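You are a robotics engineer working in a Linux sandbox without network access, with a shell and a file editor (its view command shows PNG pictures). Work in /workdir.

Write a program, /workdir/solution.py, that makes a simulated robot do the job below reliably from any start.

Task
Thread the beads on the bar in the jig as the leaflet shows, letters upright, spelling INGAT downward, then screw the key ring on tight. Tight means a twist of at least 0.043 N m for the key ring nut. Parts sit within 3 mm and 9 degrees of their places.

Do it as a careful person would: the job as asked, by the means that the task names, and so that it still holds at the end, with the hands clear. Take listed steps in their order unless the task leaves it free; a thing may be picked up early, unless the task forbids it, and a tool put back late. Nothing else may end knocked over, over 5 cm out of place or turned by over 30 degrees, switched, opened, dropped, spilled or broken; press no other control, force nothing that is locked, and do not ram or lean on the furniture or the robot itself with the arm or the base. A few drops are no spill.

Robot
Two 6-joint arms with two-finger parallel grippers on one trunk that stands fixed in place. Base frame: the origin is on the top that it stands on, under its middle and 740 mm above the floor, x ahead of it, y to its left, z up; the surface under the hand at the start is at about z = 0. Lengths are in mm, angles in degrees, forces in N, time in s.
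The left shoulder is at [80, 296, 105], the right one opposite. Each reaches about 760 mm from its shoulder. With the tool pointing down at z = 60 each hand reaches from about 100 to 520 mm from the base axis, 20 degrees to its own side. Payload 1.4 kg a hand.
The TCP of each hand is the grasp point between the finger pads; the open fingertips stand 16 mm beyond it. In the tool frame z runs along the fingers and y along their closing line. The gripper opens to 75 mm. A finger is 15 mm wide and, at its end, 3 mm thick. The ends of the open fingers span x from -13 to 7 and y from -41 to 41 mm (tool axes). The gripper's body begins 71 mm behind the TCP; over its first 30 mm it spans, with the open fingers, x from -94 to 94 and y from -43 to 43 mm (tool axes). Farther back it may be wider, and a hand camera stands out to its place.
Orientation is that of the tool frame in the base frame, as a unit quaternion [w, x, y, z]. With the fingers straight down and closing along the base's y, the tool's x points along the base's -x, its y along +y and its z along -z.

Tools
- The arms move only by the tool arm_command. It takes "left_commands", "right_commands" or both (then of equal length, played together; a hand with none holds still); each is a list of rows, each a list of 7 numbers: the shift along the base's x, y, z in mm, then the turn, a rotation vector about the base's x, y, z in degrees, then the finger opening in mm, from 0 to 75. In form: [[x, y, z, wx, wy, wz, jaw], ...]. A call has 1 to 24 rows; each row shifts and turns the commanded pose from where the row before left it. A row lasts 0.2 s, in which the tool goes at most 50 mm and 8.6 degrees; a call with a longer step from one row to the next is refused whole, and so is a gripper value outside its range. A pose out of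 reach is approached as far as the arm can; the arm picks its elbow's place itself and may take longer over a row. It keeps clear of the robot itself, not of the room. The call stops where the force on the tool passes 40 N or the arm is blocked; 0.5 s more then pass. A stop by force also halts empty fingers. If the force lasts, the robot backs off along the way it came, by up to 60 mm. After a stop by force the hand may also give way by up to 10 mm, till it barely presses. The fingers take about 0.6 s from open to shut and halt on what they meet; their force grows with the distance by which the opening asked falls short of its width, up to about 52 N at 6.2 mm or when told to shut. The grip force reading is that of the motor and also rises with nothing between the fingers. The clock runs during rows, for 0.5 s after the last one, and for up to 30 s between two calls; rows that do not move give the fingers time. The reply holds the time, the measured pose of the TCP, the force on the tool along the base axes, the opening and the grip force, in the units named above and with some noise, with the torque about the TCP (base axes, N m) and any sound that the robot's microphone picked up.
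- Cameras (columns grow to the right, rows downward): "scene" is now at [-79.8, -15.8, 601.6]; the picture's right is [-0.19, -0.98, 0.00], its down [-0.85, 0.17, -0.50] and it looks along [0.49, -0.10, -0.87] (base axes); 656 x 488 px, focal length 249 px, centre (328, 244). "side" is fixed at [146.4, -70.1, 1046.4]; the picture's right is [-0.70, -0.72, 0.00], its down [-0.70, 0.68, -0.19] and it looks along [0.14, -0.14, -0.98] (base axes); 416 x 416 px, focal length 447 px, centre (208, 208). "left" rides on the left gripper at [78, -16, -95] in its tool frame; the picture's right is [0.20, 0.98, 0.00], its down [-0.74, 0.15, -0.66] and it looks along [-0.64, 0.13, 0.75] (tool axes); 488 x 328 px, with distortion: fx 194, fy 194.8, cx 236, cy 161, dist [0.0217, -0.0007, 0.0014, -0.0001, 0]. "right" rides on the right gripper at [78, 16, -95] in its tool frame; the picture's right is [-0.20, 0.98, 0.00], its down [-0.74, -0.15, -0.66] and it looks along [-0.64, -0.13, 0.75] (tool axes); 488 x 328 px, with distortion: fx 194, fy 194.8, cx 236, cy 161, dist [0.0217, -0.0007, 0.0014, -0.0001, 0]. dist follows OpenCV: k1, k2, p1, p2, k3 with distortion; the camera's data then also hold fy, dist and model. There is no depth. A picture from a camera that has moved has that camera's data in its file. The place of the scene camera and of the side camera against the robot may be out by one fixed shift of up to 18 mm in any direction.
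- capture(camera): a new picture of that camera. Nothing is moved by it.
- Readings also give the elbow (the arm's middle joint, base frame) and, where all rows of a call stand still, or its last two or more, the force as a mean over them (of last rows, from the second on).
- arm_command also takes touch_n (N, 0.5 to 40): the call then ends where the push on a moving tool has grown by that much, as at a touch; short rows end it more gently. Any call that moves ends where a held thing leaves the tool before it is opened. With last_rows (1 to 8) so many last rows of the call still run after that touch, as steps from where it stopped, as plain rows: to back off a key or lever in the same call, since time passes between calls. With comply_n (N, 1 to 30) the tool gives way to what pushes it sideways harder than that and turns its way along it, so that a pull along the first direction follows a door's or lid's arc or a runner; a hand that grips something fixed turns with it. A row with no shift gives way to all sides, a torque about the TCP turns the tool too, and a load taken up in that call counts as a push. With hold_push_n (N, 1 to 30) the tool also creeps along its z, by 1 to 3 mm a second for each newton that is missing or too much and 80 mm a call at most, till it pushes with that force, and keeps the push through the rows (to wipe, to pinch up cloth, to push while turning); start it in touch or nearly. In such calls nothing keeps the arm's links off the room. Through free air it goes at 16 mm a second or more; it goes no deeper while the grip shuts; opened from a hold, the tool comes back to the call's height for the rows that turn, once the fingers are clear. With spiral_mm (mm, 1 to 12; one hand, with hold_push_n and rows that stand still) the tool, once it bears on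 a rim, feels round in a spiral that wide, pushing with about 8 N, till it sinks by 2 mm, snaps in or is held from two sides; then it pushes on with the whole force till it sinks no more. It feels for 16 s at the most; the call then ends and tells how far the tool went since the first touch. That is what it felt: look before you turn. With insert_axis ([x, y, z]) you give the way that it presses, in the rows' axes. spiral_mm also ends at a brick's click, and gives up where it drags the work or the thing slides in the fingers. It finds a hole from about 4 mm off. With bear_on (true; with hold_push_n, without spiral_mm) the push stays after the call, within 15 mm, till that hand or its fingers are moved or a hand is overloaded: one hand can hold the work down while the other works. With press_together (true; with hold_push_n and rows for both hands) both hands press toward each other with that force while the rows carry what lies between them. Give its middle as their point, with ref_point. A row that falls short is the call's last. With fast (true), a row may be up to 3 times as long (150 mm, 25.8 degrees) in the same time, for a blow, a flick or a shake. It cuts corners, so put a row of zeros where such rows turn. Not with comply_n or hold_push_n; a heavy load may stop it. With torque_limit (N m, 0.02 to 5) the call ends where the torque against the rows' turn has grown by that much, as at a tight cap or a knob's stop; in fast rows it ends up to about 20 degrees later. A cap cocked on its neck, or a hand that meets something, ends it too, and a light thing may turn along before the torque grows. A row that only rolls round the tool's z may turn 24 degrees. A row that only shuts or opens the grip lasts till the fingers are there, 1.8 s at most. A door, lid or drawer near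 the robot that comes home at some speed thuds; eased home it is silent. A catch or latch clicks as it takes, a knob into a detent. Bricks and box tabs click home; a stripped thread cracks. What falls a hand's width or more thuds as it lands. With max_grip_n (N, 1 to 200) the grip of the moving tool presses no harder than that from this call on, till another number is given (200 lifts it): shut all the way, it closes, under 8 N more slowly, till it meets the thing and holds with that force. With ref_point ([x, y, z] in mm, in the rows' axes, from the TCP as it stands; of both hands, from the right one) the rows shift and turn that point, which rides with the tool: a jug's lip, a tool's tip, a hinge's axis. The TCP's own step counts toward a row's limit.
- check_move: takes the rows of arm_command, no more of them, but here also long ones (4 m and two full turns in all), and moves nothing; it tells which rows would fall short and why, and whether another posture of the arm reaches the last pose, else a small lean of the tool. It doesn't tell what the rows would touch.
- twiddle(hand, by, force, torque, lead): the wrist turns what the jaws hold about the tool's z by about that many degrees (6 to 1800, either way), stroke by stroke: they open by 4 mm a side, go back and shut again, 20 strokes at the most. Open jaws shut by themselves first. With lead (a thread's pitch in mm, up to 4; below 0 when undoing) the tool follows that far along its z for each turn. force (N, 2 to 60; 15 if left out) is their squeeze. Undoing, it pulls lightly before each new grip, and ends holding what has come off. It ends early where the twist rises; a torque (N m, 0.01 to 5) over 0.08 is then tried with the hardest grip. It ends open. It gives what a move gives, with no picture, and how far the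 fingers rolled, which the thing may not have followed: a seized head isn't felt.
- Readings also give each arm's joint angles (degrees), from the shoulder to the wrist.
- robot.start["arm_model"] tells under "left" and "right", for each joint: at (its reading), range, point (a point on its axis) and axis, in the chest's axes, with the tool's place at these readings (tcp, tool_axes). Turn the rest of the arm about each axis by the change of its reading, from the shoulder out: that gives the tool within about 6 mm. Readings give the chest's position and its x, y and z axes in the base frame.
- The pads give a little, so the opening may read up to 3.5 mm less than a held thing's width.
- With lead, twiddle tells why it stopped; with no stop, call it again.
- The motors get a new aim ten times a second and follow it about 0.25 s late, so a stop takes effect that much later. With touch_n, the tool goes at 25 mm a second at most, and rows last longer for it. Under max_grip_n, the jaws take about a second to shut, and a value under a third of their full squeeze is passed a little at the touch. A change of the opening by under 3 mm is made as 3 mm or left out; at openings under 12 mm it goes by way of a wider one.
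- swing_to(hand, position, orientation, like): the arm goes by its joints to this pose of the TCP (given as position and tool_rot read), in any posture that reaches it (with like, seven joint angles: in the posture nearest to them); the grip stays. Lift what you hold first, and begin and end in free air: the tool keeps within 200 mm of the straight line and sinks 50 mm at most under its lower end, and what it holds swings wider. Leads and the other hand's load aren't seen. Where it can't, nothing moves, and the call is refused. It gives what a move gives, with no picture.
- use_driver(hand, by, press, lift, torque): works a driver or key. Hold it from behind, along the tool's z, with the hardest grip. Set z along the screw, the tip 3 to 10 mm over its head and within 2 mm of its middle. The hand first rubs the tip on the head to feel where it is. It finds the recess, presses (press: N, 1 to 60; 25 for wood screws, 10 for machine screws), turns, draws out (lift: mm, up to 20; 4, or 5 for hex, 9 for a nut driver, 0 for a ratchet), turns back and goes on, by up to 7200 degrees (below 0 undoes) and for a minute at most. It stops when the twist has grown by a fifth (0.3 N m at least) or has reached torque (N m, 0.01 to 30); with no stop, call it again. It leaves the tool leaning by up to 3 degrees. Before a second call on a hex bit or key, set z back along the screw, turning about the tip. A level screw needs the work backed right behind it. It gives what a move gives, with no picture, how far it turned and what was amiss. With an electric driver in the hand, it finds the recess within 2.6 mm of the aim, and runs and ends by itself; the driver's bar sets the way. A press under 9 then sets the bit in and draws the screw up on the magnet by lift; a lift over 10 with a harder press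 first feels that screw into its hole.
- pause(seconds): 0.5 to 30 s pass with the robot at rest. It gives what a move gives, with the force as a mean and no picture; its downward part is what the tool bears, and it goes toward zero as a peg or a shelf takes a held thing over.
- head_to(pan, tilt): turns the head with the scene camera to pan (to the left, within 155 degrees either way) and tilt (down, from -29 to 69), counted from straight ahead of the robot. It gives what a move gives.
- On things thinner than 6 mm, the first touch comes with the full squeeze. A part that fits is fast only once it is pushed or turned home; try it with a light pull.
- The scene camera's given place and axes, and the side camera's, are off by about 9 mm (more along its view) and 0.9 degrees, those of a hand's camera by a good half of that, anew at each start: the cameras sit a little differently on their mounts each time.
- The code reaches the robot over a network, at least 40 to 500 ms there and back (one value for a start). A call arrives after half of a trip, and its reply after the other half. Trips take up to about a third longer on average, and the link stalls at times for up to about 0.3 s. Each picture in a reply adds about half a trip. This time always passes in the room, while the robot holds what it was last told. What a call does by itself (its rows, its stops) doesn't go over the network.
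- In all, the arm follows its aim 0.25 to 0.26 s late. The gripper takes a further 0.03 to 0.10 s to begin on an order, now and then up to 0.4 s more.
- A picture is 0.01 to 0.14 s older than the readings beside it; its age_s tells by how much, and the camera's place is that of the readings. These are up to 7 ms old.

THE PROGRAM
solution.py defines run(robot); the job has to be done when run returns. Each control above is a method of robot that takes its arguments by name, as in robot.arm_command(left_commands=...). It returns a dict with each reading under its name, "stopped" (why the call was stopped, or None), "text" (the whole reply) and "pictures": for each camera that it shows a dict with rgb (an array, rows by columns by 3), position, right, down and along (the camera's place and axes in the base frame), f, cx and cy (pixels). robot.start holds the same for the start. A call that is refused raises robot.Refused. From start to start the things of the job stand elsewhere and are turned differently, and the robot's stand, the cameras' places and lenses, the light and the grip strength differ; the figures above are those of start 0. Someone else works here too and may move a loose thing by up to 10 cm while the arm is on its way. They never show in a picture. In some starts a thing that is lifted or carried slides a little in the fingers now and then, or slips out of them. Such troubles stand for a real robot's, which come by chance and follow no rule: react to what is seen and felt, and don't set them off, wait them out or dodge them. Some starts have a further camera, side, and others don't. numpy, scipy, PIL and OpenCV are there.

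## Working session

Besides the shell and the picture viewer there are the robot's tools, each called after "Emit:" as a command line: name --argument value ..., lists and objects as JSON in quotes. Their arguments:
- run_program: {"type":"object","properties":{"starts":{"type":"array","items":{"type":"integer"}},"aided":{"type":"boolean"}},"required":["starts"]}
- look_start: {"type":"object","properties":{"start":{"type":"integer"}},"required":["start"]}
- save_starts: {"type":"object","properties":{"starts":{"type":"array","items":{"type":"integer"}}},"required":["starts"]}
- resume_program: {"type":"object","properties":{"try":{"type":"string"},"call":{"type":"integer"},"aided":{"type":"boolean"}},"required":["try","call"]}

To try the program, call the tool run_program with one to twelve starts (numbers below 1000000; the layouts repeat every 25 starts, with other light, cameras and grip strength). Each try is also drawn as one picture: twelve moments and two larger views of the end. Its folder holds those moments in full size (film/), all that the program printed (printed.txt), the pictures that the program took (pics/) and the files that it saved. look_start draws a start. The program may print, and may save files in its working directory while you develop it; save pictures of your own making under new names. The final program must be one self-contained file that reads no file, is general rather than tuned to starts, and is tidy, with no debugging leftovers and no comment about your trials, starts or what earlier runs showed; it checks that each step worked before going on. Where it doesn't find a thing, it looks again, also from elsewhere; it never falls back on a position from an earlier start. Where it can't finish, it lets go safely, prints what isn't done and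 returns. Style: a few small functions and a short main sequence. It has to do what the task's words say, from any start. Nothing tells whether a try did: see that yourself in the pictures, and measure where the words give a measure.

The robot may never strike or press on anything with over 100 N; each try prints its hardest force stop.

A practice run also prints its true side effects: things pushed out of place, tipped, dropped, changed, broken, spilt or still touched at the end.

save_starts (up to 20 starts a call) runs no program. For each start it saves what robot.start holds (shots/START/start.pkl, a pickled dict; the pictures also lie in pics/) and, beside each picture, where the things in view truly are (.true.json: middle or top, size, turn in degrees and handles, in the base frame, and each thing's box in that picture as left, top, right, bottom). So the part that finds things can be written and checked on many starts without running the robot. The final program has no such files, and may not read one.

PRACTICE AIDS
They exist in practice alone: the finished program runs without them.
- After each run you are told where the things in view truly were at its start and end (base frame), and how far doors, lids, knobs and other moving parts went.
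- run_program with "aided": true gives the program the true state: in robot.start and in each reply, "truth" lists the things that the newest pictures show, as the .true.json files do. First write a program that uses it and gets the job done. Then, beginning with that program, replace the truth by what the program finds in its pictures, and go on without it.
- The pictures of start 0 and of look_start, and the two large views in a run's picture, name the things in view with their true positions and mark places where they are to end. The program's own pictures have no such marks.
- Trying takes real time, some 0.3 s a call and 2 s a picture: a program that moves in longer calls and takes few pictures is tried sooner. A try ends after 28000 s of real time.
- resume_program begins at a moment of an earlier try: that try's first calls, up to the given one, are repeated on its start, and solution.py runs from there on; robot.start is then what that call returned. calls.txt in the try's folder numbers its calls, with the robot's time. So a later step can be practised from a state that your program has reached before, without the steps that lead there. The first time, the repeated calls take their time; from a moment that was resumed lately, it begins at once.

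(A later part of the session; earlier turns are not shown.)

```bash
cd /workdir; cat src/60_bench.py src/65_find.py src/70_plan.py
```

```text
# ---------------------------------------------------------------- the bench and ways across it

class Bench:
    """What stands where, and how the arms keep clear of it."""

    def __init__(self, robot):
        self.robot = robot
        scene = View(robot.start["pictures"]["scene"])
        self.board, _ = find_board(scene)
        scene.pose = inv(self.board) @ scene.pose
        self.leaflet = find_leaflet(scene)
        self.arms = sorted((Arm(robot, side, self.board) for side in ("left", "right")),
                           key=lambda arm: norm(arm.stand[:2, 3] - BAR))
        self.parts, self.threaded = [Part(*one) for one in CHARM + SPARES], 0
        self.dice = np.random.default_rng(0)

    def gaps(self, points, arm, but=None):
        """The distances from points to all that an arm must not touch, but for one part."""
        post = apply(moved(arm.stand, arm.errors[0]) @ inv(arm.foot), np.zeros(3))[:2]
        other = self.arms[arm is self.arms[0]]
        x, y, z = np.moveaxis(apply(inv(self.leaflet), points), -1, 0)
        lean = np.arctan2(LEAFLET_DEPTH, LEAFLET_HEIGHT)
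        gaps = [np.maximum.reduce([z * np.sin(lean) - y * np.cos(lean), abs(x) - LEAFLET_HALF - 5,
                                   z - LEAFLET_HEIGHT, y - LEAFLET_BACK + 0.2 * z]) - 4,
                WALL - points[..., 1],
                box_gap(points, [*BAR, 0], [*JIG_HALF, JIG_TOP]),
                pole_gap(points, CUSHION, 11, 18), pole_gap(points, post, 55, 25),
                pole_gap(points, post, 36, 700), pole_gap(points, other.stand[:2, 3], 70, 130),
                pole_gap(points, BAR, 10, FOOT_TOP + BEAD * min(self.threaded, 7))]
        if but != "bar":
            gaps.append(pole_gap(points, BAR, *((13, KEY_RING_TOP) if self.threaded > 7 else (3, BAR_TOP))))
        balls = [part.balls() for part in self.parts if part is not but and part.pose is not None]
        centres, radii = (np.concatenate(both) for both in zip(other.balls(other.q, other.jaw), *balls))
        apart = cdist(points.reshape(-1, 3), centres) - radii
        return np.minimum.reduce(gaps + [apart.min(1).reshape(points.shape[:-1])])

    def clearance(self, arm, q, jaw, but=None):
        """The room around an arm at joint angles; at a part, its fingertips may go low."""
        centres, radii = arm.balls(q, jaw)
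        below = np.minimum(centres[..., 2], box_gap(centres, 0, [*BOARD_HALF, BOARD_TOP])) - radii
        below[..., :8] = 4 * below[..., :8] + 8 if but else below[..., :8] - 15
        return np.minimum(self.gaps(centres, arm, but) - radii, below).min(-1)

    def travel(self, arm, goal):
        """Moves an arm to joint angles, by way of up to two others where things are between."""
        if leeway(goal) < -3:
            raise Trouble("out of the %s arm's reach" % arm.side)
        jaw = max(arm.jaw, arm.opening)
        ends = np.array([arm.q, goal])
        ends_room = self.clearance(arm, ends, jaw) - 2

        def lack(stops):
            q = np.linspace(stops[:, :-1], stops[:, 1:], 14, axis=2).reshape(len(stops), -1, 6)
            far = norm(tool_of(q)[..., None, :3, 3] - tool_of(ends)[:, :3, 3], axis=-1)
            need = np.minimum(arm.margin(), (ends_room + 0.15 * far).min(-1))
            return np.maximum(need - self.clearance(arm, q, jaw), 0).max(1)

        routes = ends[None]
        for vias in (1, 1, 2, 2, 2, 2, 0):
            lacks = lack(routes)
            if lacks.min() == 0:
                break
            if not vias:
                raise Trouble("no free way for the %s arm" % arm.side)
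            shares = np.sort(self.dice.random((80, vias, 1)), 1).round(1)
            between = arm.q + shares * (goal - arm.q) + self.dice.random((80, 1, 1)) * (
                [0, -30, 0, -10, 0, 0] + self.dice.normal(size=(80, vias, 6)) * [10, 15, 15, 15, 10, 15])
            between = np.clip(between, LOW_STOP + 4, HIGH_STOP - 4)
            routes = np.insert(np.tile(ends, (80, 1, 1)), [1] * vias, between, 1)
        route = routes[(abs(np.diff(routes, axis=1)).sum((1, 2)) + 1e6 * (lacks > 0)).argmin()]
        if not arm.send(np.repeat(route[1:], 2, 0)[:-1]):
            raise Trouble("the %s arm was stopped: %s" % (arm.side, arm.reply["stopped"]))

    def ease(self, arm, tools, jaw, but=None):
        """How comfortably an arm takes poses of its tool; below zero where it cannot."""
        q = arm.joints(tools)
        ease = np.minimum(leeway(q), 8)
        some = ease > 0
        if some.any():
            ease[some] = np.minimum(ease[some], self.clearance(arm, q[some], jaw, but) - 1)
        return ease

    def viewpoint(self, arm, spot, far):
        """Joint angles from which an arm's camera sees a spot from above, at least so far off."""
        heading, pitch, side, farther = self.dice.uniform([-60, 0, -15, 1], [60, 50, 15, 2.2], (800, 4)).T
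        rots = spin(Z, arm.heading(spot) + heading) @ spin(Y, -pitch) @ spin(X, side) @ DOWN
        cameras = arm.camera(pose(rots))
        sights = cameras[:, :3, :3] @ [0, -0.3, 0.95]
        q = arm.joints(pose(rots, spot - cameras[:, :3, 3] - sights * far * farther[:, None]))
        blocked = self.gaps(spot - sights[:, None] * span(30, 140, 10)[:, None], arm).min(1) < 9
        cost = 100 * farther + pitch + 0.1 * abs(q - arm.q).sum(1) + 80 * blocked
        for best in np.argsort(cost):
            if leeway(q[best]) > 3 and self.clearance(arm, q[best], 75) > arm.margin():
                return q[best]
        raise Trouble("the %s arm cannot look there" % arm.side)

    def look(self, arm):
        """A picture by an arm's camera, with its colours, and with what is no ground hidden."""
        view = arm.look()
        view.hide(block(JIG_HALF + 1, JIG_TOP + 1) + [*BAR, 0])
        view.hide(block([9, 9], FOOT_TOP + BEAD * self.threaded) + [*BAR, 0])
        view.hide(apply(self.leaflet, [[x, share * LEAFLET_DEPTH - 3, share * LEAFLET_HEIGHT]
                                       for x in (-LEAFLET_HALF - 5, LEAFLET_HALF + 5) for share in (0, 1)]))
        red, green, blue = np.moveaxis(cv2.GaussianBlur(np.log(view.rgb + 5), (0, 0), 0.6), -1, 0)
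        tint = red - green + 1j * (blue - green)
        board = tint[view.covered(block(BOARD_HALF, BOARD_TOP)[1::2]) & ~view.hidden]
        if view.fixed:
            arm.balance = np.median(board.real) + 1j * np.median(board.imag)
        view.tint = (tint - arm.balance).astype(np.complex64)
        ratios = [view.tint / one + 1e-6 for one in TINTS.values()]
        unlike = [abs(np.angle(ratio)) + 0.3 * abs(np.log(abs(ratio))) for ratio in ratios]
        view.colours = np.array(list(TINTS))[np.argmin(unlike, 0)]
        return view

    def look_at(self, arm, spot, far):
        self.travel(arm, self.viewpoint(arm, np.asarray(spot, float), far))
        return self.look(arm)


# ---------------------------------------------------------------- finding the parts

SURVEY = [(0, -20), (-70, -60), (-220, -60), (-220, 60), (-70, 60), (70, 60), (220, 60), (220, -60), (70, -60)]


def calibrate(bench, arm, spots):
    """Looks at spots on the board, so that the arm learns its errors; gives the views."""
    arm.jaw, views = 75.0, []
    for count, spot in enumerate(spots * 3):
        with suppress(Trouble):
            views.append(bench.look_at(arm, [*spot, 0], 230 if arm.fixes else 300))
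            if count + 1 >= len(spots) and len(arm.fixes) > 3:
                arm.tips = find_fingertips(arm.brightest)
                arm.calibrate()
                return [view for view in views + [bench.look(arm)] if view.fixed]
    raise Trouble("the %s hand's camera does not find the board's grid" % arm.side)


def locate(bench, part, views):
    """Sets a part's pose if it shows in one of the views."""
    rivals = [[*CUSHION, 15]] + [apply(one.pose, Z * height) for one in bench.parts for height in (0, RING_HEIGHT)
                                 if one is not part and one.pose is not None and one.colour not in TINTS]
    found = sorted((blob for view in views for blob in blobs(view, part)), key=lambda blob: -blob[0])
    if part.colour not in TINTS:
        found = [blob for blob in found if norm(rivals - blob[1], axis=1).min() > 13]
    best = 0.3
    for _, place, view in found[:2 if part.colour in TINTS else 8]:
        sighted = sighting(view, part, place)
        guess = fit(part, place, [sighted], bench.dice)
        if support(part, guess, sighted) > best:
            best, part.sightings = support(part, guess, sighted), []
            part.put(guess)
    return best > 0.3


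def survey(bench):
    views = calibrate(bench, bench.arms[0], SURVEY)
    for part in sorted(bench.parts, key=lambda part: part.shape != "nut"):
        locate(bench, part, views)


def examine(bench, part, view):
    """Fits a part's pose to a new view and the earlier ones; tells whether it is still there."""
    sighted = sighting(view, part, part.pose[:3, 3])
    sightings = part.sightings[:1] + [sighted]
    found = fit(part, part.pose[:3, 3], sightings, bench.dice)
    if support(part, found, sighted) < 0.15:
        return False
    part.put(found)
    part.sightings = sightings
    return True


def find(bench, part):
    """Gets a close look at a part, from above; where it is not, searches in ever wider circles."""
    last = np.zeros(3) if part.pose is None else part.pose[:3, 3]
    spots = lattice(span(-360, 360, 120), [-170, -60, 50, 130], [0])
    spots = [last * [1, 1, 0]] + sorted(spots, key=lambda spot: norm(spot - last))
    for spot in spots:
        with suppress(Trouble):
            for _ in range(3):
                if part.pose is None:
                    break
                view, part.sightings = bench.look_at(bench.arms[0], part.pose[:3, 3], 150), []
                if examine(bench, part, view):
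                    return
                part.pose = None
                locate(bench, part, [view])
            part.pose = None
            locate(bench, part, [bench.look_at(bench.arms[0], spot, 250)])
    raise Trouble("the %s is not to be found" % part.name)


# ---------------------------------------------------------------- planning

Plan = namedtuple("Plan", "ease grasp jaw end threads", defaults=[-np.inf, None, None, None, False])
NEXT_PITCHES = ([15, 20, 25], [-45, 55], [-135, 140])
HOVER = 40 * Z
PLAY, EASY = 13, 2


def reach_ease(bench, arm, part, tools, jaw):
    """How easily an arm comes down to poses with its fingers around a part."""
    ease = np.full(tools.shape[:-2], -99.0)
    for rise in (0, 0.5, 1):
        some = (tools[..., 2, 2] < -0.4) & (abs(tools[..., 2, 1]) < 0.6) & ((ease > 0) | (rise == 0))
        if some.any():
            now = bench.ease(arm, shifted(tools[some], rise * HOVER), jaw, part)
            ease[some] = np.minimum(now, ease[some]) if rise else now
    return ease - 20 * abs(tools[..., 2, 1])


def plan_threading(bench, arm, part):
    """The best way to take an upright part to the bar's tip."""
    if part.pose[2, 2] < 0.999:
        return Plan()
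    jaw = part.width + PLAY
    grasps = part.grasps(span(20, 25, 5) if part.shape == "nut" else span(10, 35, 5))
    taking = reach_ease(bench, arm, part, part.pose @ grasps, jaw)
    step = {"cube": 90, "flower": 60}.get(part.shape, 30)
    ends = pose(spin(Z, np.arange(0, 360, step)), [*BAR, BAR_TOP + 7])
    tools = ends[:, None] @ grasps
    giving = np.minimum(*(bench.ease(arm, shifted(tools, rise * Z), jaw, "bar") for rise in (16, -7)))
    ease = np.minimum(taking, giving)
    end, grasp = np.unravel_index((ease - 9 * abs(grasps[:, 2, 0])).argmax(), ease.shape)
    return Plan(ease[end, grasp], grasps[grasp], jaw, ends[end], True)


def free_spots(bench, arm, part):
    """Roomy places on the board, near to the arm that threads and within this arm's reach."""
    spots = lattice(span(-240, 240, 20), span(-85, 85, 17), [BOARD_TOP + 7])
    far, main = (norm(spots[:, :2] - one.stand[:2, 3], axis=1) for one in (arm, bench.arms[0]))
    room = np.minimum(bench.gaps(spots, arm, part), norm(spots[:, :2] - BAR, axis=1) - 50)
    worth = np.minimum(room, 45) - 0.1 * abs(main - 320) - 0.2 * np.maximum(far - 400, 0)
    return spots[np.argsort(worth + bench.dice.normal(0, 4, len(spots)))[-14:]]


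def plan_setting_down(bench, arm, part, grasps, taking, jaw, flips):
    """The best move to a pose on the board that is at most so many flips from upright."""
    picked, pitch = lattice(np.flatnonzero(taking > (EASY if taking.max() > EASY else 0)), span(-40, 45, 5)).T
    if not len(picked):
        return Plan()
    grasps, taking = grasps[picked.astype(int)], taking[picked.astype(int)]
    rests, tipping = part.resting(facing(0 * pitch, pitch) @ inv(grasps))
    chance = 8.0 ** -part.flips(rests) * ((tipping < 16) & (part.flips(rests) <= flips)) + 1e-9
    tries = bench.dice.choice(len(pitch), 1500, p=chance / chance.sum())
    places = bench.dice.choice(free_spots(bench, arm, part), len(tries))
    heading = arm.heading(places) + bench.dice.uniform(-115, 115, len(tries))
    grasps, tipping = grasps[tries], tipping[tries]
    ends = shifted(part.grounded(facing(heading, pitch[tries], places) @ inv(grasps)), 0.7 * Z)
    ease = np.minimum(taking[tries], reach_ease(bench, arm, part, ends @ grasps, jaw))
    rests, worth = part.resting(ends)[0], ease - 200
    for count, pitches in enumerate(NEXT_PITCHES):
        some = np.flatnonzero((part.flips(rests) == count) & (ease > 0))
        some = some[np.argsort(0.2 * tipping[some] - ease[some])[:40]]
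        if len(some):
            tools = rests[some, None] @ part.grasps(pitches)
            then = reach_ease(bench, bench.arms[0], part, tools, part.width + PLAY).max(1)
            worth[some] = (ease[some] + then - 0.2 * tipping[some] - 30 * count
                           - 70 * (np.minimum(ease[some], then - 1) < EASY))
    best = worth.argmax()
    return Plan(ease[best], grasps[best], jaw, ends[best])


def plan_moving(bench, arm, part):
    """The best way to take a part by its sides and set it down nearer to upright."""
    jaw = part.width + PLAY
    grasps = part.grasps(span(-175, 180, 5))
    grasps = grasps[abs((part.pose @ grasps)[:, 2, 1]) < 0.35]
    grasps = np.vstack([grasps, inv(part.pose) @ shifted(part.pose @ grasps, 3 * Z)])
    taking = reach_ease(bench, arm, part, part.pose @ grasps, jaw) - np.repeat([0, 3], len(grasps) // 2)
    return plan_setting_down(bench, arm, part, grasps, taking, jaw, part.flips(part.pose))


def plan_pinching(bench, arm, part):
    """The best way to pinch a part that is hard to get at from any side, and move it to more room."""
    pitch, aside, higher = lattice(span(-40, 45, 5), [-4, 0, 4], [0, 3]).T
    best = (-np.inf,)
    for heading in range(0, 360, 10):
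        along, across = spin(Z, heading).T[:2]
        points = part.points @ part.pose[:3, :3].T
        reach = points[abs(points @ along) < 8] @ across
        middle = part.pose[:3, 3] + across * (reach.max() + reach.min()) / 2
        tools = facing(heading + 0 * pitch, pitch, middle + np.outer(aside, along) + np.outer(higher, Z))
        jaw = np.ptp(reach) + PLAY - 4
        taking = reach_ease(bench, arm, part, tools, jaw) - abs(aside) / 4 - higher / 3
        askew = 1 - abs(across @ part.pose[:3, :3]).max()
        if taking.max() - 5 * askew > best[0] and (part.shape != "nut" or askew < 0.02):
            best = taking.max() - 5 * askew, inv(part.pose) @ tools, taking, jaw
    return plan_setting_down(bench, arm, part, *best[1:], 2) if best[1:] else Plan()


def best_plan(bench, arm, part):
    """The most direct plan that is easy enough, or else the easiest."""
    plans = []
    for planner in (plan_threading, plan_moving, plan_pinching):
        plans.append(planner(bench, arm, part))
        if plans[-1].ease > EASY:
            break
    return max(plans, key=lambda plan: plan.ease)
```

```bash
cd /workdir; cat src/80_handle.py src/85_screw.py src/90_main.py; cat dev/harness.py dev/full.py dev/cheat.py mk.sh; cat an.py
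```

```text
# ---------------------------------------------------------------- handling

AROUND, OVER_TIP, ON_BAR, ON_GROUND = np.array([[1.2, 1.2, 1, 2.5, 2.5, 4], [0.8, 0.8, 2.5, 4, 4, 6],
                                                [1, 1, 1.5, 3, 3, 5], [4, 4, 1, 3, 3, 6]])


def spot(bench, arm, part, expected):
    """Takes a picture; gives the pose in which a part shows near to the one expected, in the tool's frame."""
    view = bench.look(arm)
    sighted = sighting(view, part, expected()[:3, 3])
    seen = aligned(part, expected(), sighted, 3)
    if support(part, seen, sighted) < 0.1:
        raise Trouble("the %s is not where it should be" % part.name)
    return seen, sighted


def approach(bench, arm, part, plan):
    """Brings the open fingers over a part; tells whether the plan still suits what shows from there."""
    planned, arm.jaw = part.pose, plan.jaw
    bench.travel(arm, arm.joints(shifted(planned @ plan.grasp, HOVER)))
    if not examine(bench, part, bench.look(arm)):
        raise Trouble("the %s has moved" % part.name)
    miss = change(planned, part.pose)
    return norm(miss[:3]) < 6 and (norm(miss[3:]) < 12 or part.shape == "round" and norm((part.pose - planned)[:3, 2]) < 0.2)


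def take(bench, arm, part, plan):
    """Comes down on a part, grips it and lifts it."""
    arm.glide(shifted(part.pose @ plan.grasp, 8 * Z))
    seen, _ = spot(bench, arm, part, lambda: part.pose)
    if norm((seen - part.pose)[:3, 3]) > 4:
        raise Trouble("the %s has moved" % part.name)
    arm.settle(seen @ plan.grasp, AROUND)
    held = inv(arm.tool()) @ seen
    held[:3, :3] = turn(np.degrees(np.cross(held[:3, :3] @ plan.grasp[:3, 1], Y))) @ held[:3, :3]
    held[1, 3] = inv(plan.grasp)[1, 3]
    opening = arm.grip(0)
    if not arm.holds() or plan.threads and abs(opening + 0.6 - part.width) > 1.5:
        raise Trouble("the fingers do not close well on the %s" % part.name)
    arm.load, arm.held, part.pose = part, held, None
    if not arm.glide(shifted(arm.tool(), HOVER)):
        raise Trouble("the %s did not come up" % part.name)


def check_load(bench, arm):
    """Looks at the part in the fingers; gives by how much it has slid."""
    if not arm.holds():
        raise Trouble("the %s slipped out" % arm.load.name)
    seen, _ = spot(bench, arm, arm.load, lambda: arm.tool() @ arm.held)
    before, arm.held = arm.held, inv(arm.tool()) @ seen
    arm.held[1, 3] = before[1, 3]
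    return norm((arm.held - before)[:3, 3])


def release(arm, jaw, rise):
    arm.grip(jaw)
    arm.load = None
    arm.glide(shifted(arm.tool(), rise * Z))


def set_down(bench, arm, plan):
    part = arm.load
    bench.travel(arm, arm.joints(shifted(plan.end, HOVER) @ inv(arm.held)))
    with suppress(Trouble):
        check_load(bench, arm)
    end = shifted(part.grounded(plan.end @ plan.grasp @ arm.held), 0.7 * Z)
    arm.glide(shifted(end, 6 * Z) @ inv(arm.held))
    bench.look(arm)
    arm.settle(end, ON_GROUND, arm.held)
    part.pose = None
    part.put(part.resting(arm.tool() @ arm.held)[0])
    release(arm, plan.jaw, HOVER[2])


def thread(bench, arm, plan):
    """Slips the part in the fingers over the bar's tip and lets it go."""
    part, tip, bottom = arm.load, shifted(plan.end, -7 * Z), pose(at=-7 * Z)
    bench.travel(arm, arm.joints(shifted(plan.end, 16 * Z) @ inv(arm.held)))
    for _ in range(2):
        check_load(bench, arm)
        arm.settle(shifted(tip, 4 * Z), OVER_TIP, arm.held @ bottom)
    depths = (2, 4.5) if part.shape == "nut" else (2, 12)
    for depth in depths:
        arm.settle(shifted(tip, -depth * Z), ON_BAR, arm.held @ bottom, tries=3)
    check_load(bench, arm)
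    if (arm.tool() @ arm.held @ bottom)[2, 3] > BAR_TOP - 0.55 * depths[-1]:
        raise Trouble("the %s does not go on the bar" % part.name)
    if part.shape != "nut":
        release(arm, plan.jaw, 28)
    bench.threaded += 1


def free_hand(bench, arm):
    """After a mishap, puts down what a hand holds and takes it up out of the way."""
    part = arm.load
    if part and arm.holds():
        arm.glide(shifted(arm.tool(), 25 * Z))
        jaw = arm.opening + PLAY
        plan = plan_setting_down(bench, arm, part, inv(arm.held)[None], np.array([8.0]), jaw, 2)
        with suppress(Trouble):
            return set_down(bench, arm, plan)
    if part:
        part.put(part.resting(arm.tool() @ arm.held)[0])
    release(arm, max(arm.jaw, 30), 25)


def fetch(bench, arm, part):
    """Takes a part one step on: to a better pose or onto the bar. Tells whether there was a way."""
    for _ in range(3):
        plan = best_plan(bench, arm, part)
        if plan.ease <= 0:
            raise Trouble("there is no way to take the " + part.name)
        if approach(bench, arm, part, plan):
            take(bench, arm, part, plan)
            return (thread if plan.threads else set_down)(bench, arm, plan)


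def bring_on_bar(bench, part):
    arm, before, last = bench.arms[0], bench.threaded, "there is no way to take it"
    for _ in range(16):
        find(bench, part)
        try:
            fetch(bench, arm, part)
        except Trouble as trouble:
            last = trouble
            free_hand(bench, arm)
        if bench.threaded > before:
            return
    raise Trouble(last)


# ---------------------------------------------------------------- screwing

THREAD_PITCH, STROKE, NUT_JAW = 0.7, 130, 38
TIGHT = 0.12


def around_nut(arm, angles, height):
    return facing(arm.heading(BAR) + angles, 22 + 0 * angles, [*BAR, height])


def twist(arm):
    """The torque that the hand reads about the bar."""
    return arm.robot.pause(seconds=0.5)[arm.side + "_torque"][2]


def screw_tight(bench, arm):
    """Turns the nut on the bar's tip clockwise, stroke by stroke, till it resists."""
    height, angles = BAR_TOP + 3, span(STROKE / 2, -STROKE / 2, 6.5)
    for _ in range(40):
        arm.grip(NUT_JAW)
        arm.load = None
        now = turn_of(arm.tool() @ inv(around_nut(arm, 0.0, height)))[2]
        arm.send(arm.joints(around_nut(arm, span(now, angles[0], 6.5), height + 0.5)))
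        bench.look(arm)
        arm.settle(around_nut(arm, angles[0], height) @ pose(at=HOLD), ON_BAR, pose(at=HOLD))
        if not 11 < arm.grip(0, 10) < 25:
            raise Trouble("the fingers find no key ring on the bar")
        if not arm.send(arm.joints(around_nut(arm, angles, height)), torque_limit=0.15):
            if twist(arm) > TIGHT:
                return release(arm, NUT_JAW, 55)
        height = max(height - THREAD_PITCH * STROKE / 360, FOOT_TOP + 7 * BEAD + 8)
    raise Trouble("the key ring does not get tight")


# ---------------------------------------------------------------- the job

def run(robot):
    bench = Bench(robot)
    try:
        survey(bench)
        for part in bench.parts[:len(CHARM)]:
            bring_on_bar(bench, part)
        screw_tight(bench, bench.arms[0])
        print("The beads are on the bar and the key ring is tight.")
    except (Trouble, robot.Refused) as trouble:
        left = ["thread the " + part.name for part in bench.parts[bench.threaded:len(CHARM)]]
        print("Not done: %s (%s)." % (", ".join(left + ["tighten the key ring"]), trouble))
        with suppress(Trouble, robot.Refused):
            free_hand(bench, bench.arms[0])
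import pickle, time, traceback
np.set_printoptions(precision=2,suppress=True,linewidth=170)
class Log:
    def __init__(s,robot): s.r=robot; s.start=robot.start; s.Refused=robot.Refused; s.log=[('start',{},robot.start)]; s.notes=[]; s.truth={}; s.see(robot.start)
    def see(s,r):
        for t in r.get('truth') or []: s.truth[t['name']]=t
    def __getattr__(s,n):
        def f(**k):
            r=getattr(s.r,n)(**k); s.log.append((n,k,r)); s.see(r); return r
        return f
    def note(s,*a): s.notes.append((len(s.log)-1,)+a)
    def save(s):
        for i,(n,k,r) in enumerate(s.log):
            if i and r.get('pictures'):
                r['pictures']={c:{a:b for a,b in p.items() if a!='rgb'} for c,p in r['pictures'].items()}
        pickle.dump((s.log,s.notes),open('log.pkl','wb'))
job=run
def run(robot):
    r=Log(robot)
    try: main(r)
    except Exception: traceback.print_exc()
    finally: r.save()
def tcp_pose(heading,tilt,at,side=0): return pose(spin(Z,heading)@spin(Y,-tilt)@spin(X,side)@DOWN,at)
def true_pose(robot,name):
    b=robot.truth['bead board'];B=pose(spin(Z,b['yaw']),[*b['centre'][:2],0]);t=robot.truth[name]
    return inv(B)@pose(spin(Z,t['yaw']),t['centre'])
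def say(a,tag):
    r=a.reply;s=a.side
    print(tag,'tcp',a.tool()[:3,3],'jaw',r[s+'_opening'],r[s+'_gripper_force'],'F',r[s+'_ft_force'],'T',r[s+'_torque'],r['stopped'],[l for l in r['text'].split('\n') if not l.split(':')[0] in r and l.strip()][:3])
def outward(a,at):
    o=np.asarray(at)[:2]-a.stand[:2,3];return np.degrees(np.arctan2(o[1],o[0]))
def calib(b,a):
    h=outward(a,BAR);R=spin(Z,h);bar=np.r_[BAR,0]
    for dh,tilt,side,o,s,z in [(0,28,0,-20,0,205),(35,30,0,-10,0,195),(-35,30,0,-10,30,195),(0,20,15,-60,-50,175),(0,20,-15,-70,50,175),(0,40,0,-70,0,210)]:
        b.travel(a,a.joints(tcp_pose(h+dh,tilt,bar+R@[o,s,z],side)));a.look()
    a.tips=find_fingertips(a.brightest);a.calibrate();a.look()
_look=Arm.look
def _noted(self,*a,**k):
    v=_look(self,*a,**k);self.robot.note('look',self.side,v.pose,self.tool(),self.opening,v.fixed);return v
Arm.look=_noted
def checkpoint(robot,b,tag):
    b.robot=None
    for a in b.arms: a.robot=None
    st=dict(b.__dict__,arms=[dict(a.__dict__,eye=dict(a.eye.__dict__,rgb=None,grey=None,hidden=None),brightest=a.brightest.astype(np.float16),reply={k:v for k,v in a.reply.items() if k!='pictures'}) for a in b.arms],parts=[p.__dict__ for p in b.parts],truth=robot.truth)
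    for k in list(st):
        if k in('views',): st[k]=[]
    pickle.dump(st,open(f'ck_{tag}.pkl','wb'));print('ck',tag,len(robot.log)-1,end=' ')
    b.robot=robot
    for a in b.arms: a.robot=robot
def restore(robot,blob):
    import base64,zlib
    st=pickle.loads(zlib.decompress(base64.b64decode(blob)))
    def make(c,d): o=c.__new__(c);o.__dict__.update(d);return o
    robot.truth.update(st.pop('truth'))
    b=make(Bench,st);b.robot=robot;b.parts=[make(Part,p) for p in b.parts];b.arms=[make(Arm,a) for a in b.arms]
    for a in b.arms: a.robot=robot;a.eye=make(View,a.eye);a.brightest=a.brightest.astype(np.float32)
    return b

import functools
EV=[]
def plain(x):
    if isinstance(x,Part): return dict(name=x.name,pose=x.pose)
    if isinstance(x,Arm): return dict(side=x.side,tool=x.tool(),held=x.held,q=x.q,opening=x.opening,load=x.load and x.load.name)
    if isinstance(x,Plan): return tuple(x)
    if isinstance(x,(np.ndarray,float,int,bool,str,np.floating,np.bool_)): return x
    if isinstance(x,tuple): return tuple(map(plain,x))
def traced(name):
    f=globals()[name]
    @functools.wraps(f)
    def g(*a,**k):
        R=ROBOT[0];i=len(R.log)-1;before=[plain(x) for x in a];t=time.process_time()
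        try:
            r=f(*a,**k);R.note('call',name,i,before,[plain(x) for x in a],plain(r),None,time.process_time()-t);return r
        except Exception as e:
            R.note('call',name,i,before,[plain(x) for x in a],None,repr(e),time.process_time()-t);raise
    globals()[name]=g
for n in 'survey locate examine find spot approach take check_load set_down thread free_hand best_plan bring_on_bar screw_tight twist'.split(): traced(n)
ROBOT=[None]
def main(robot):
    ROBOT[0]=robot;job(robot)
    print('calls',len(robot.log),'troubles',[(n[0],n[2],n[7][8:-1]) for n in robot.notes if n[1]=='call' and n[7] and n[2] in('approach','take','set_down','thread','find','screw_tight','free_hand')])

import functools
EV=[]
def plain(x):
    if isinstance(x,Part): return dict(name=x.name,pose=x.pose)
    if isinstance(x,Arm): return dict(side=x.side,tool=x.tool(),held=x.held,q=x.q,opening=x.opening,load=x.load and x.load.name)
    if isinstance(x,Plan): return tuple(x)
    if isinstance(x,(np.ndarray,float,int,bool,str,np.floating,np.bool_)): return x
    if isinstance(x,tuple): return tuple(map(plain,x))
def traced(name):
    f=globals()[name]
    @functools.wraps(f)
    def g(*a,**k):
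        R=ROBOT[0];i=len(R.log)-1;before=[plain(x) for x in a];t=time.process_time()
        try:
            r=f(*a,**k);R.note('call',name,i,before,[plain(x) for x in a],plain(r),None,time.process_time()-t);return r
        except Exception as e:
            R.note('call',name,i,before,[plain(x) for x in a],None,repr(e),time.process_time()-t);raise
    globals()[name]=g

def truly(part):
    R=ROBOT[0];t=[t for n,t in R.truth.items() if n.split()[0]==part.name.split()[0]]
    if not t: return None
    t=t[0];return true_pose(R,t['name'])@pose(spin(X,t['tilt']))@pose(at=-12.6*Z*(part.shape=='nut'))
def locate(bench,part,views,_f=locate):
    if part.colour in TINTS: return _f(bench,part,views)
    P=truly(part)
    if P is not None: part.put(P)
    return P is not None
def examine(bench,part,view,_f=examine):
    if part.colour in TINTS: return _f(bench,part,view)
    P=truly(part)
    if norm((P-part.pose)[:3,3])>20: return False
    part.put(P);return True
def spot(bench,arm,part,expected):
    view=bench.look(arm);P=truly(part);E=expected();c=12.6*Z*(part.shape=='nut')
    d=apply(P,c)-apply(E,c)
    return shifted(E,d*(norm(d)>1.5)),None
for n in 'survey locate examine find spot approach take check_load set_down thread free_hand best_plan bring_on_bar screw_tight twist'.split(): traced(n)
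ROBOT=[None]
def main(robot):
    ROBOT[0]=robot;job(robot)
    print('calls',len(robot.log),'troubles',[(n[0],n[2],n[7][8:-1]) for n in robot.notes if n[1]=='call' and n[7] and n[2] in('approach','take','set_down','thread','find','screw_tight','free_hand')])
#!/bin/bash
cd /workdir; cat src/*.py > lib.py
if [ -n "$1" ]; then cat lib.py dev/harness.py dev/$1.py > solution.py; fi
if [ -n "$2" ]; then python3 -c "
import base64,zlib,sys
print('BLOB=%r'%base64.b64encode(zlib.compress(open('$2','rb').read())))" >> solution.py; fi
exec(open('/workdir/lib.py').read())
from tools import *
import os,time,sys
np.set_printoptions(precision=1,suppress=True,linewidth=200)
KEYS=['red','purple','blue','green','yellow','pink','white','key','orange','teal']
class Run(Replay):
    def __init__(s,run):
        super().__init__(run);s.name=run;s.T=[];T={}
        for i,(n,k,r) in enumerate(s.log):
            if r.get('truth'): T=dict(T,**{t['name']:dict(t,i=i) for t in r['truth']})
            s.T.append(T)
        s.calls=[n for n in s.notes if n[1]=='call'];s.looks={n[0]:n for n in s.notes if n[1]=='look'}
    def B(s,i):
        b=s.T[i]['bead board'];return inv(pose(spin(Z,b['yaw']),[*b['centre'][:2],0]))
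    def true(s,i,name):
        t=[t for n,t in s.T[i].items() if n.split()[0]==name.split()[0]]
        if not t: return None
        t=t[0];return dict(at=apply(s.B(i),np.array(t['centre'])),yaw=(t['yaw']-s.T[i]['bead board']['yaw']),tilt=t['tilt'],age=i-t['i'])
    def view(s,i):
        _,_,side,cam,tool,opening,fixed=s.looks[i][:7]
        v=View(s.pic(i));v.pose=inv(tool)@cam
        v.hide(RAIL)
        for sg in (1,-1): v.hide((FINGER+Y*opening/2)*[1,sg,1])
        v.pose,v.fixed,v.tool,v.opening,v.side=cam,fixed,tool,opening,side
        return v
    def err(s,i,name,P):
        t=s.true(i,name)
        if P is None or t is None: return 'none'
        c=apply(P,Z*12.6*(name=='key ring'));tilt=np.degrees(np.arccos(np.clip(P[2,2],-1,1)))
        m={'red':60,'key':180}.get(name.split()[0],90)
        yaw=(np.degrees(np.arctan2(P[1,0],P[0,0]))-t['yaw']+m/2)%m-m/2
        return f"e{c-t['at']} tilt {tilt:.0f}/{t['tilt']} dyaw {yaw:.0f}"+(f" age{t['age']}" if t['age'] else '')
    def show(s,lo=0,hi=1e9,only=None):
        for n in s.calls:
            i,_,f,i0,before,after,r,exc,cpu=n
            if not lo<=i<=hi or only and f not in only: continue
            part=[x for x in after if isinstance(x,dict) and 'name' in x];arm=[x for x in after if isinstance(x,dict) and 'side' in x]
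            fx='' if i not in s.looks else ('F' if s.looks[i][6] else 'u')
            o=f'{i0}-{i}{fx} {f} '
            if f=='spot': o+=part[0]['name']+' '+(s.err(i,part[0]['name'],r[0]) if r else '')
            elif f=='best_plan': o+=f"ease {r[0]:.1f} threads {r[4]} jaw {r[2]}" if r else ''
            elif f=='check_load': a=arm[0];o+=f"{r and round(r,1)} held {a['held'][:3,3]} "+s.err(i,a['load'],a['tool']@a['held'])
            elif part and f in('examine','locate','find','approach'): o+=f"{part[0]['name']} {r} {part[0]['pose'][:3,3] if part[0]['pose'] is not None else ''} "+s.err(i,part[0]['name'],part[0]['pose'])
            elif f=='take': o+=f"opening {arm[0]['opening']}"
            elif f=='twist': o+=str(r)
            print(o,exc or '')
    def crop(s,i,at=None,half=50,k=3):
        v=s.view(i);im=v.rgb.astype(np.uint8)
        if at is None: return im
        c=v.pixels(at).round().astype(int);im=np.pad(im,((200,200),(200,200),(0,0)));c=np.clip(c,-100,[580,420])+200
        return up(im[c[1]-half:c[1]+half,c[0]-half:c[0]+half],k)
SPEC=dict(zip(KEYS,CHARM+SPARES))
PARTS={k:Part(*s) for k,s in SPEC.items()}
class FakeArm:
    def __init__(s,v): s.v=v;s.balance=0;s.side=v.side
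    def look(s): return s.v
def bench_of(R):
    if 'bench' not in R.__dict__: R.bench=Bench(R)
    return R.bench
def full_view(R,i):
    b=bench_of(R);b.threaded=sum(1 for n in R.calls if n[2]=='thread' and not n[7] and n[0]<i)
    v=R.view(i);a=FakeArm(v)
    if not v.fixed:
        js=[j for j in R.looks if j<i and R.looks[j][6] and R.looks[j][2]==v.side]
        if js: a.balance=full_view(R,js[-1]).balance
    v=b.look(a);v.balance=a.balance;return v
def zoom(v,img,at,half=32,k=4):
    c=np.clip(v.pixels(at).round().astype(int),-100,[580,420])+200
    if img.ndim==2: img=np.dstack([np.clip(127+127*img,0,255)]*3)
    im=np.pad(img.astype(np.uint8),((200,200),(200,200),(0,0)))
    return up(im[c[1]-half:c[1]+half,c[0]-half:c[0]+half],k)
if __name__=='__main__':
    a=sys.argv;Run(a[1]).show(int(a[2]) if a[2:] else 0,int(a[3]) if a[3:] else 1e9,a[4].split(',') if a[4:] else None)
```

View /workdir/start0/pics/000_scene.png

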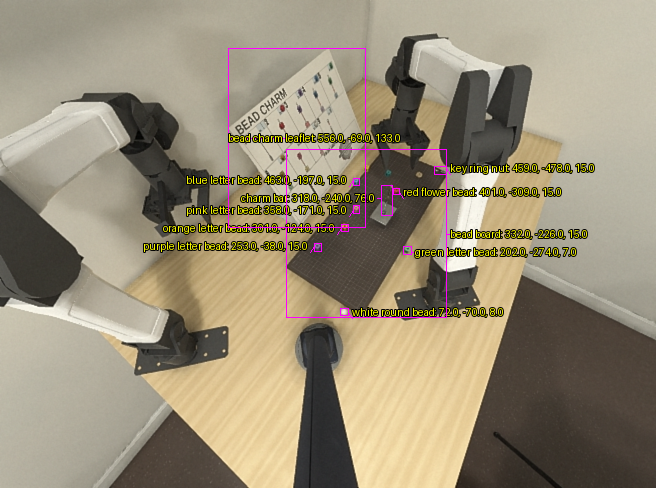

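```bash
cd /workdir; ls runs | tail -30; ls runs/020_start101; cat tools.py; cat b1.py b2.py; cat v1.py v2.py v7.py; ls shots | head -40; cat shots/0/pics/*scene*.true.json | head -80
```

```text
014_start10
015_start10
016_start10
017_start10
018_start0
018_start1
018_start12
018_start14
018_start15
018_start2
018_start20
018_start23
018_start5
018_start6
018_start8
018_start9
019_start10
019_start7
020_start100
020_start101
020_start102
020_start103
020_start104
020_start105
020_start106
020_start108
020_start109
020_start112
020_start114
020_start115
calls.txt
film
film.png
log.pkl
pics
printed.txt
solution.py
import pickle, json, numpy as np, cv2, glob
def load(i): return pickle.load(open(f'/workdir/shots/{i}/start.pkl','rb'))
def truth(i):
    d={}
    for f in glob.glob(f'/workdir/shots/{i}/pics/*.true.json'):
        for t in json.load(open(f))['things']: d[t['name']]=t
    return d
def save(name,rgb): cv2.imwrite(f'/workdir/tmp/{name}.png',np.ascontiguousarray(rgb[...,::-1]))
def up(im,k): return cv2.resize(im,None,fx=k,fy=k,interpolation=cv2.INTER_CUBIC)
def rd(p): return cv2.imread(p)[...,::-1].copy()
def montage(ims,cols,name,labels=None):
    h=max(i.shape[0] for i in ims); w=max(i.shape[1] for i in ims)
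    rows=(len(ims)+cols-1)//cols
    out=np.zeros((rows*h,cols*w,3),np.uint8)
    for k,i in enumerate(ims):
        y,x=k//cols*h,k%cols*w
        out[y:y+i.shape[0],x:x+i.shape[1]]=i
        if labels: cv2.putText(out,str(labels[k]),(x+3,y+14),0,0.5,(255,255,0),1)
    save(name,out)
class Replay:
    """Feeds a logged run's replies back to a program."""
    class Refused(Exception): pass
    def __init__(s,run):
        s.dir=f'/workdir/runs/{run}'; s.log,s.notes=pickle.load(open(s.dir+'/log.pkl','rb')); s.start=s.log[0][2]; s.i=0
        fs=sorted((f for f in glob.glob(s.dir+'/pics/*.png') if not f.split('/')[-1].startswith('000')),key=lambda f:int(f.split('/')[-1].split('_')[0]))
        s.files=dict(zip([i for i,l in enumerate(s.log) if i and l[2].get('pictures')][::-1],fs[::-1]))
    def pic(s,i):
        r=s.log[i][2];(c,p),=r['pictures'].items()
        return dict(p,rgb=rd(s.files[i]))
    def __getattr__(s,n):
        def f(**k):
            s.i+=1;m,_,r=s.log[s.i];assert m==n,(m,n,s.i)
            if r.get('pictures'): r=dict(r,pictures={list(r['pictures'])[0]:s.pic(s.i)})
            return r
        return f
from an import *
np.set_printoptions(precision=2)
def data(run):
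    R=Run(run);b=bench_of(R);a=b.arms[0];Q=[a.q];idx=[0];L=[];creep=[]
    for i,(n,k,r) in enumerate(R.log):
        if i and a.side+'_position' in r: a.read(r);Q.append(a.q);idx.append(i)
        if i in R.looks and R.looks[i][2]==a.side:
            p=r['pictures'][a.side];nom=pose(np.array([p['right'],p['down'],p['along']]).T,p['position'])
            Q.append(joints_of(inv(a.foot)@pose(Rotation.from_matrix(nom[:3,:3]).as_matrix(),nom[:3,3])@inv(a.mount)));idx.append(i)
            creep.append(norm((a.foot@tool_of(a.q)@a.mount-nom)[:3,3]))
            if R.looks[i][6]: L.append((len(Q)-1,R.looks[i][3],i))
    return R,a,np.array(Q),L,np.array(creep),idx
if __name__=='__main__':
  for run in sys.argv[1:]:
    R,a,Q,L,creep,idx=data(run);k=np.array([l[0] for l in L]);C=np.array([l[1] for l in L])
    def state(w):
        s=np.zeros(6);out=[s]
        for d in np.diff(Q,axis=0): s=np.clip(s+d,-w,w);out.append(s)
        return np.array(out)
    import functools;state0=state;cache={};state=lambda w: cache[w[0]] if w[0] in cache else cache.setdefault(w[0],state0(w))
    W=np.array([1,1,1,3,3,3.])
    def res(x,play):
        q=Q[k]
        if play==1: q=q-(state(np.full(6,.4))/.4*x[24:30])[k]
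        if play==2: q=q-(state(np.full(6,.15))/.15*x[24:30])[k]
        if play==3: q=q-(state(np.full(6,.25))/.25*x[24:30])[k]
        t,m=a.model(q,x[:24].reshape(4,6))
        return np.r_[(change(t@m,C)*W).ravel(),(x[:24]-USUAL_ERRORS.ravel())/ERROR_SIZES.ravel()]
    print(run,len(k),'creep',np.percentile(creep,[50,90,100]))
    for play in (0,1,2,3):
        s=least_squares(res,np.r_[USUAL_ERRORS.ravel(),[.2]*6],args=(play,),loss='soft_l1',max_nfev=25)
        r=s.fun[:-24].reshape(-1,6)/W;print('  ',play,'rms',np.sqrt((r**2).mean(0)),s.x[24:] if play else '')
from an import *
np.set_printoptions(precision=2)
R=Run(sys.argv[1]);b=bench_of(R);a=b.arms[0]
for i,(n,k,r) in enumerate(R.log):
    if not int(sys.argv[2])<=i<=int(sys.argv[3]): 
        if i and a.side+'_position' in r: a.read(r)
        continue
    if n=='arm_command':
        q0=a.q;a.read(r);rows=np.array(k[a.side+'_commands']);print(i,len(rows),'dq',a.q-q0,'clock',r['clock'],'cmd',rows.sum(0)[:3])
    if n=='capture':
        p=r['pictures'][a.side];nom=pose(Rotation.from_matrix(np.array([p['right'],p['down'],p['along']]).T).as_matrix(),p['position'])
        q=joints_of(inv(a.foot)@nom@inv(a.mount));print(i,'  picture dq',q-a.q,p.get('age_s'),[x for x in r if x not in('pictures','truth')],r.get('clock'))
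print({k:v for k,v in p.items()})
from an import *
R=Run(sys.argv[1]);ids=list(map(int,sys.argv[2:]))
montage([R.crop(i) for i in ids],3,'m',ids)
from an import *
R=Run(sys.argv[1]);key=sys.argv[2];ids=list(map(int,sys.argv[3:]));a=[];b=[]
for i in ids:
    v=full_view(R,i);at=R.true(i,key)['at'];p=PARTS[key]
    a.append(zoom(v,255*(v.rgb/255)**0.7,at,24,4));b.append(zoom(v,likeness(v,p,norm(v.pose[:3,3]-at)),at,24,4))
n=min(8,len(ids));ims=[];lab=[]
for k in range(0,len(ids),n):
    pad=[0*a[0]]*(n-len(a[k:k+n]));ims+=a[k:k+n]+pad+b[k:k+n]+pad;lab+=ids[k:k+n]+['']*(len(pad)+n)
montage(ims,n,'m',lab)
from an import *
R=Run(sys.argv[1]);ims=[]
for key,i in [a.split(':') for a in sys.argv[2:]]:
    i=int(i);v=R.view(i);at=R.true(i,key)['at'];im=zoom(v,255*(v.rgb/255)**0.7,at,36,4).copy()
    c=v.pixels(at).round()
    for P,col in ((at,(255,0,0)),(apply(v.tool,HOLD),(0,255,255)),*[(f,(0,255,0)) for f in apply(v.tool,FINGERTIPS*[1,0,1]+np.outer([-1,1],Y)*(v.opening/2+1.5))]):
        cv2.circle(im,tuple(((v.pixels(P)-c+36.5)*4).astype(int)),2,col,-1)
    ims.append(im)
montage(ims,5,'m',sys.argv[2:])
0
1
10
12
13
14
15
16
17
19
2
20
21
22
23
24
25
26
3
36
4
5
6
7
8
9
{"time_s": 0.0, "things": [{"name": "red flower bead", "centre": [401.0, -309.0, 15.0], "size": [17.0, 17.0, 14.0], "yaw": -172.0, "tilt": 0, "foot_top_z": [8.0, 22.0], "box": [393, 188, 399, 194]}, {"name": "purple letter bead", "centre": [253.0, -38.0, 15.0], "size": [14.0, 14.0, 14.0], "yaw": 131.0, "tilt": 0, "foot_top_z": [8.0, 22.0], "box": [314, 243, 321, 251]}, {"name": "blue letter bead", "centre": [463.0, -197.0, 15.0], "size": [14.0, 14.0, 14.0], "yaw": 58.0, "tilt": 0, "foot_top_z": [8.0, 22.0], "box": [353, 178, 359, 185]}, {"name": "green letter bead", "centre": [202.0, -274.0, 7.0], "size": [14.0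, 14.0, 14.0], "yaw": 47.0, "tilt": 0, "foot_top_z": [0.0, 14.0], "box": [403, 246, 411, 254]}, {"name": "yellow letter bead", "centre": [513.0, -246.0, 15.0], "size": [14.0, 14.0, 14.0], "yaw": 58.0, "tilt": 0, "foot_top_z": [8.0, 22.0]}, {"name": "pink letter bead", "centre": [358.0, -171.0, 15.0], "size": [14.0, 14.0, 14.0], "yaw": 133.0, "tilt": 0, "foot_top_z": [8.0, 22.0], "box": [353, 205, 359, 213]}, {"name": "white round bead", "centre": [72.0, -70.0, 8.0], "size": [17.0, 17.0, 14.0], "yaw": -133.0, "tilt": 100, "foot_top_z": [-4.0, 20.0], "box": [340, 308, 348, 315]}, {"name": "key ring nut", "centre": [459.0, -478.0, 15.0], "size": [24.0, 14.0, 38.0], "yaw": 126.0, "tilt": 90, "foot_top_z": [8.0, 22.0], "box": [434, 166, 446, 174]}, {"name": "charm bar", "centre": [318.0, -240.0, 76.0], "size": [10.0, 10.0, 130.0], "yaw": -45.0, "tilt": 0, "foot_top_z": [11.0, 142.0], "box": [381, 185, 392, 215]}, {"name": "teal letter bead", "centre": [477.0, -308.0, 15.0], "size": [14.0, 14.0, 14.0], "yaw": -55.0, "tilt": 0, "foot_top_z": [8.0, 22.0]}, {"name": "bead board", "centre": [332.0, -226.0, 15.0], "size": [560.0, 230.0, 30.0], "yaw": -45.0, "tilt": 0, "foot_top_z": [0.0, 30.0], "box": [286, 149, 446, 317]}, {"name": "orange letter bead", "centre": [301.0, -124.0, 15.0], "size": [14.0, 14.0, 14.0], "yaw": -48.0, "tilt": 0, "foot_top_z": [8.0, 22.0], "box": [341, 224, 348, 231]}, {"name": "bead charm leaflet", "centre": [556.0, -69.0, 133.0], "size": [420.0, 193.0, 265.0], "yaw": -42.0, "tilt": 0, "foot_top_z": [0.0, 265.0], "box": [228, 48, 365, 227]}]}
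```

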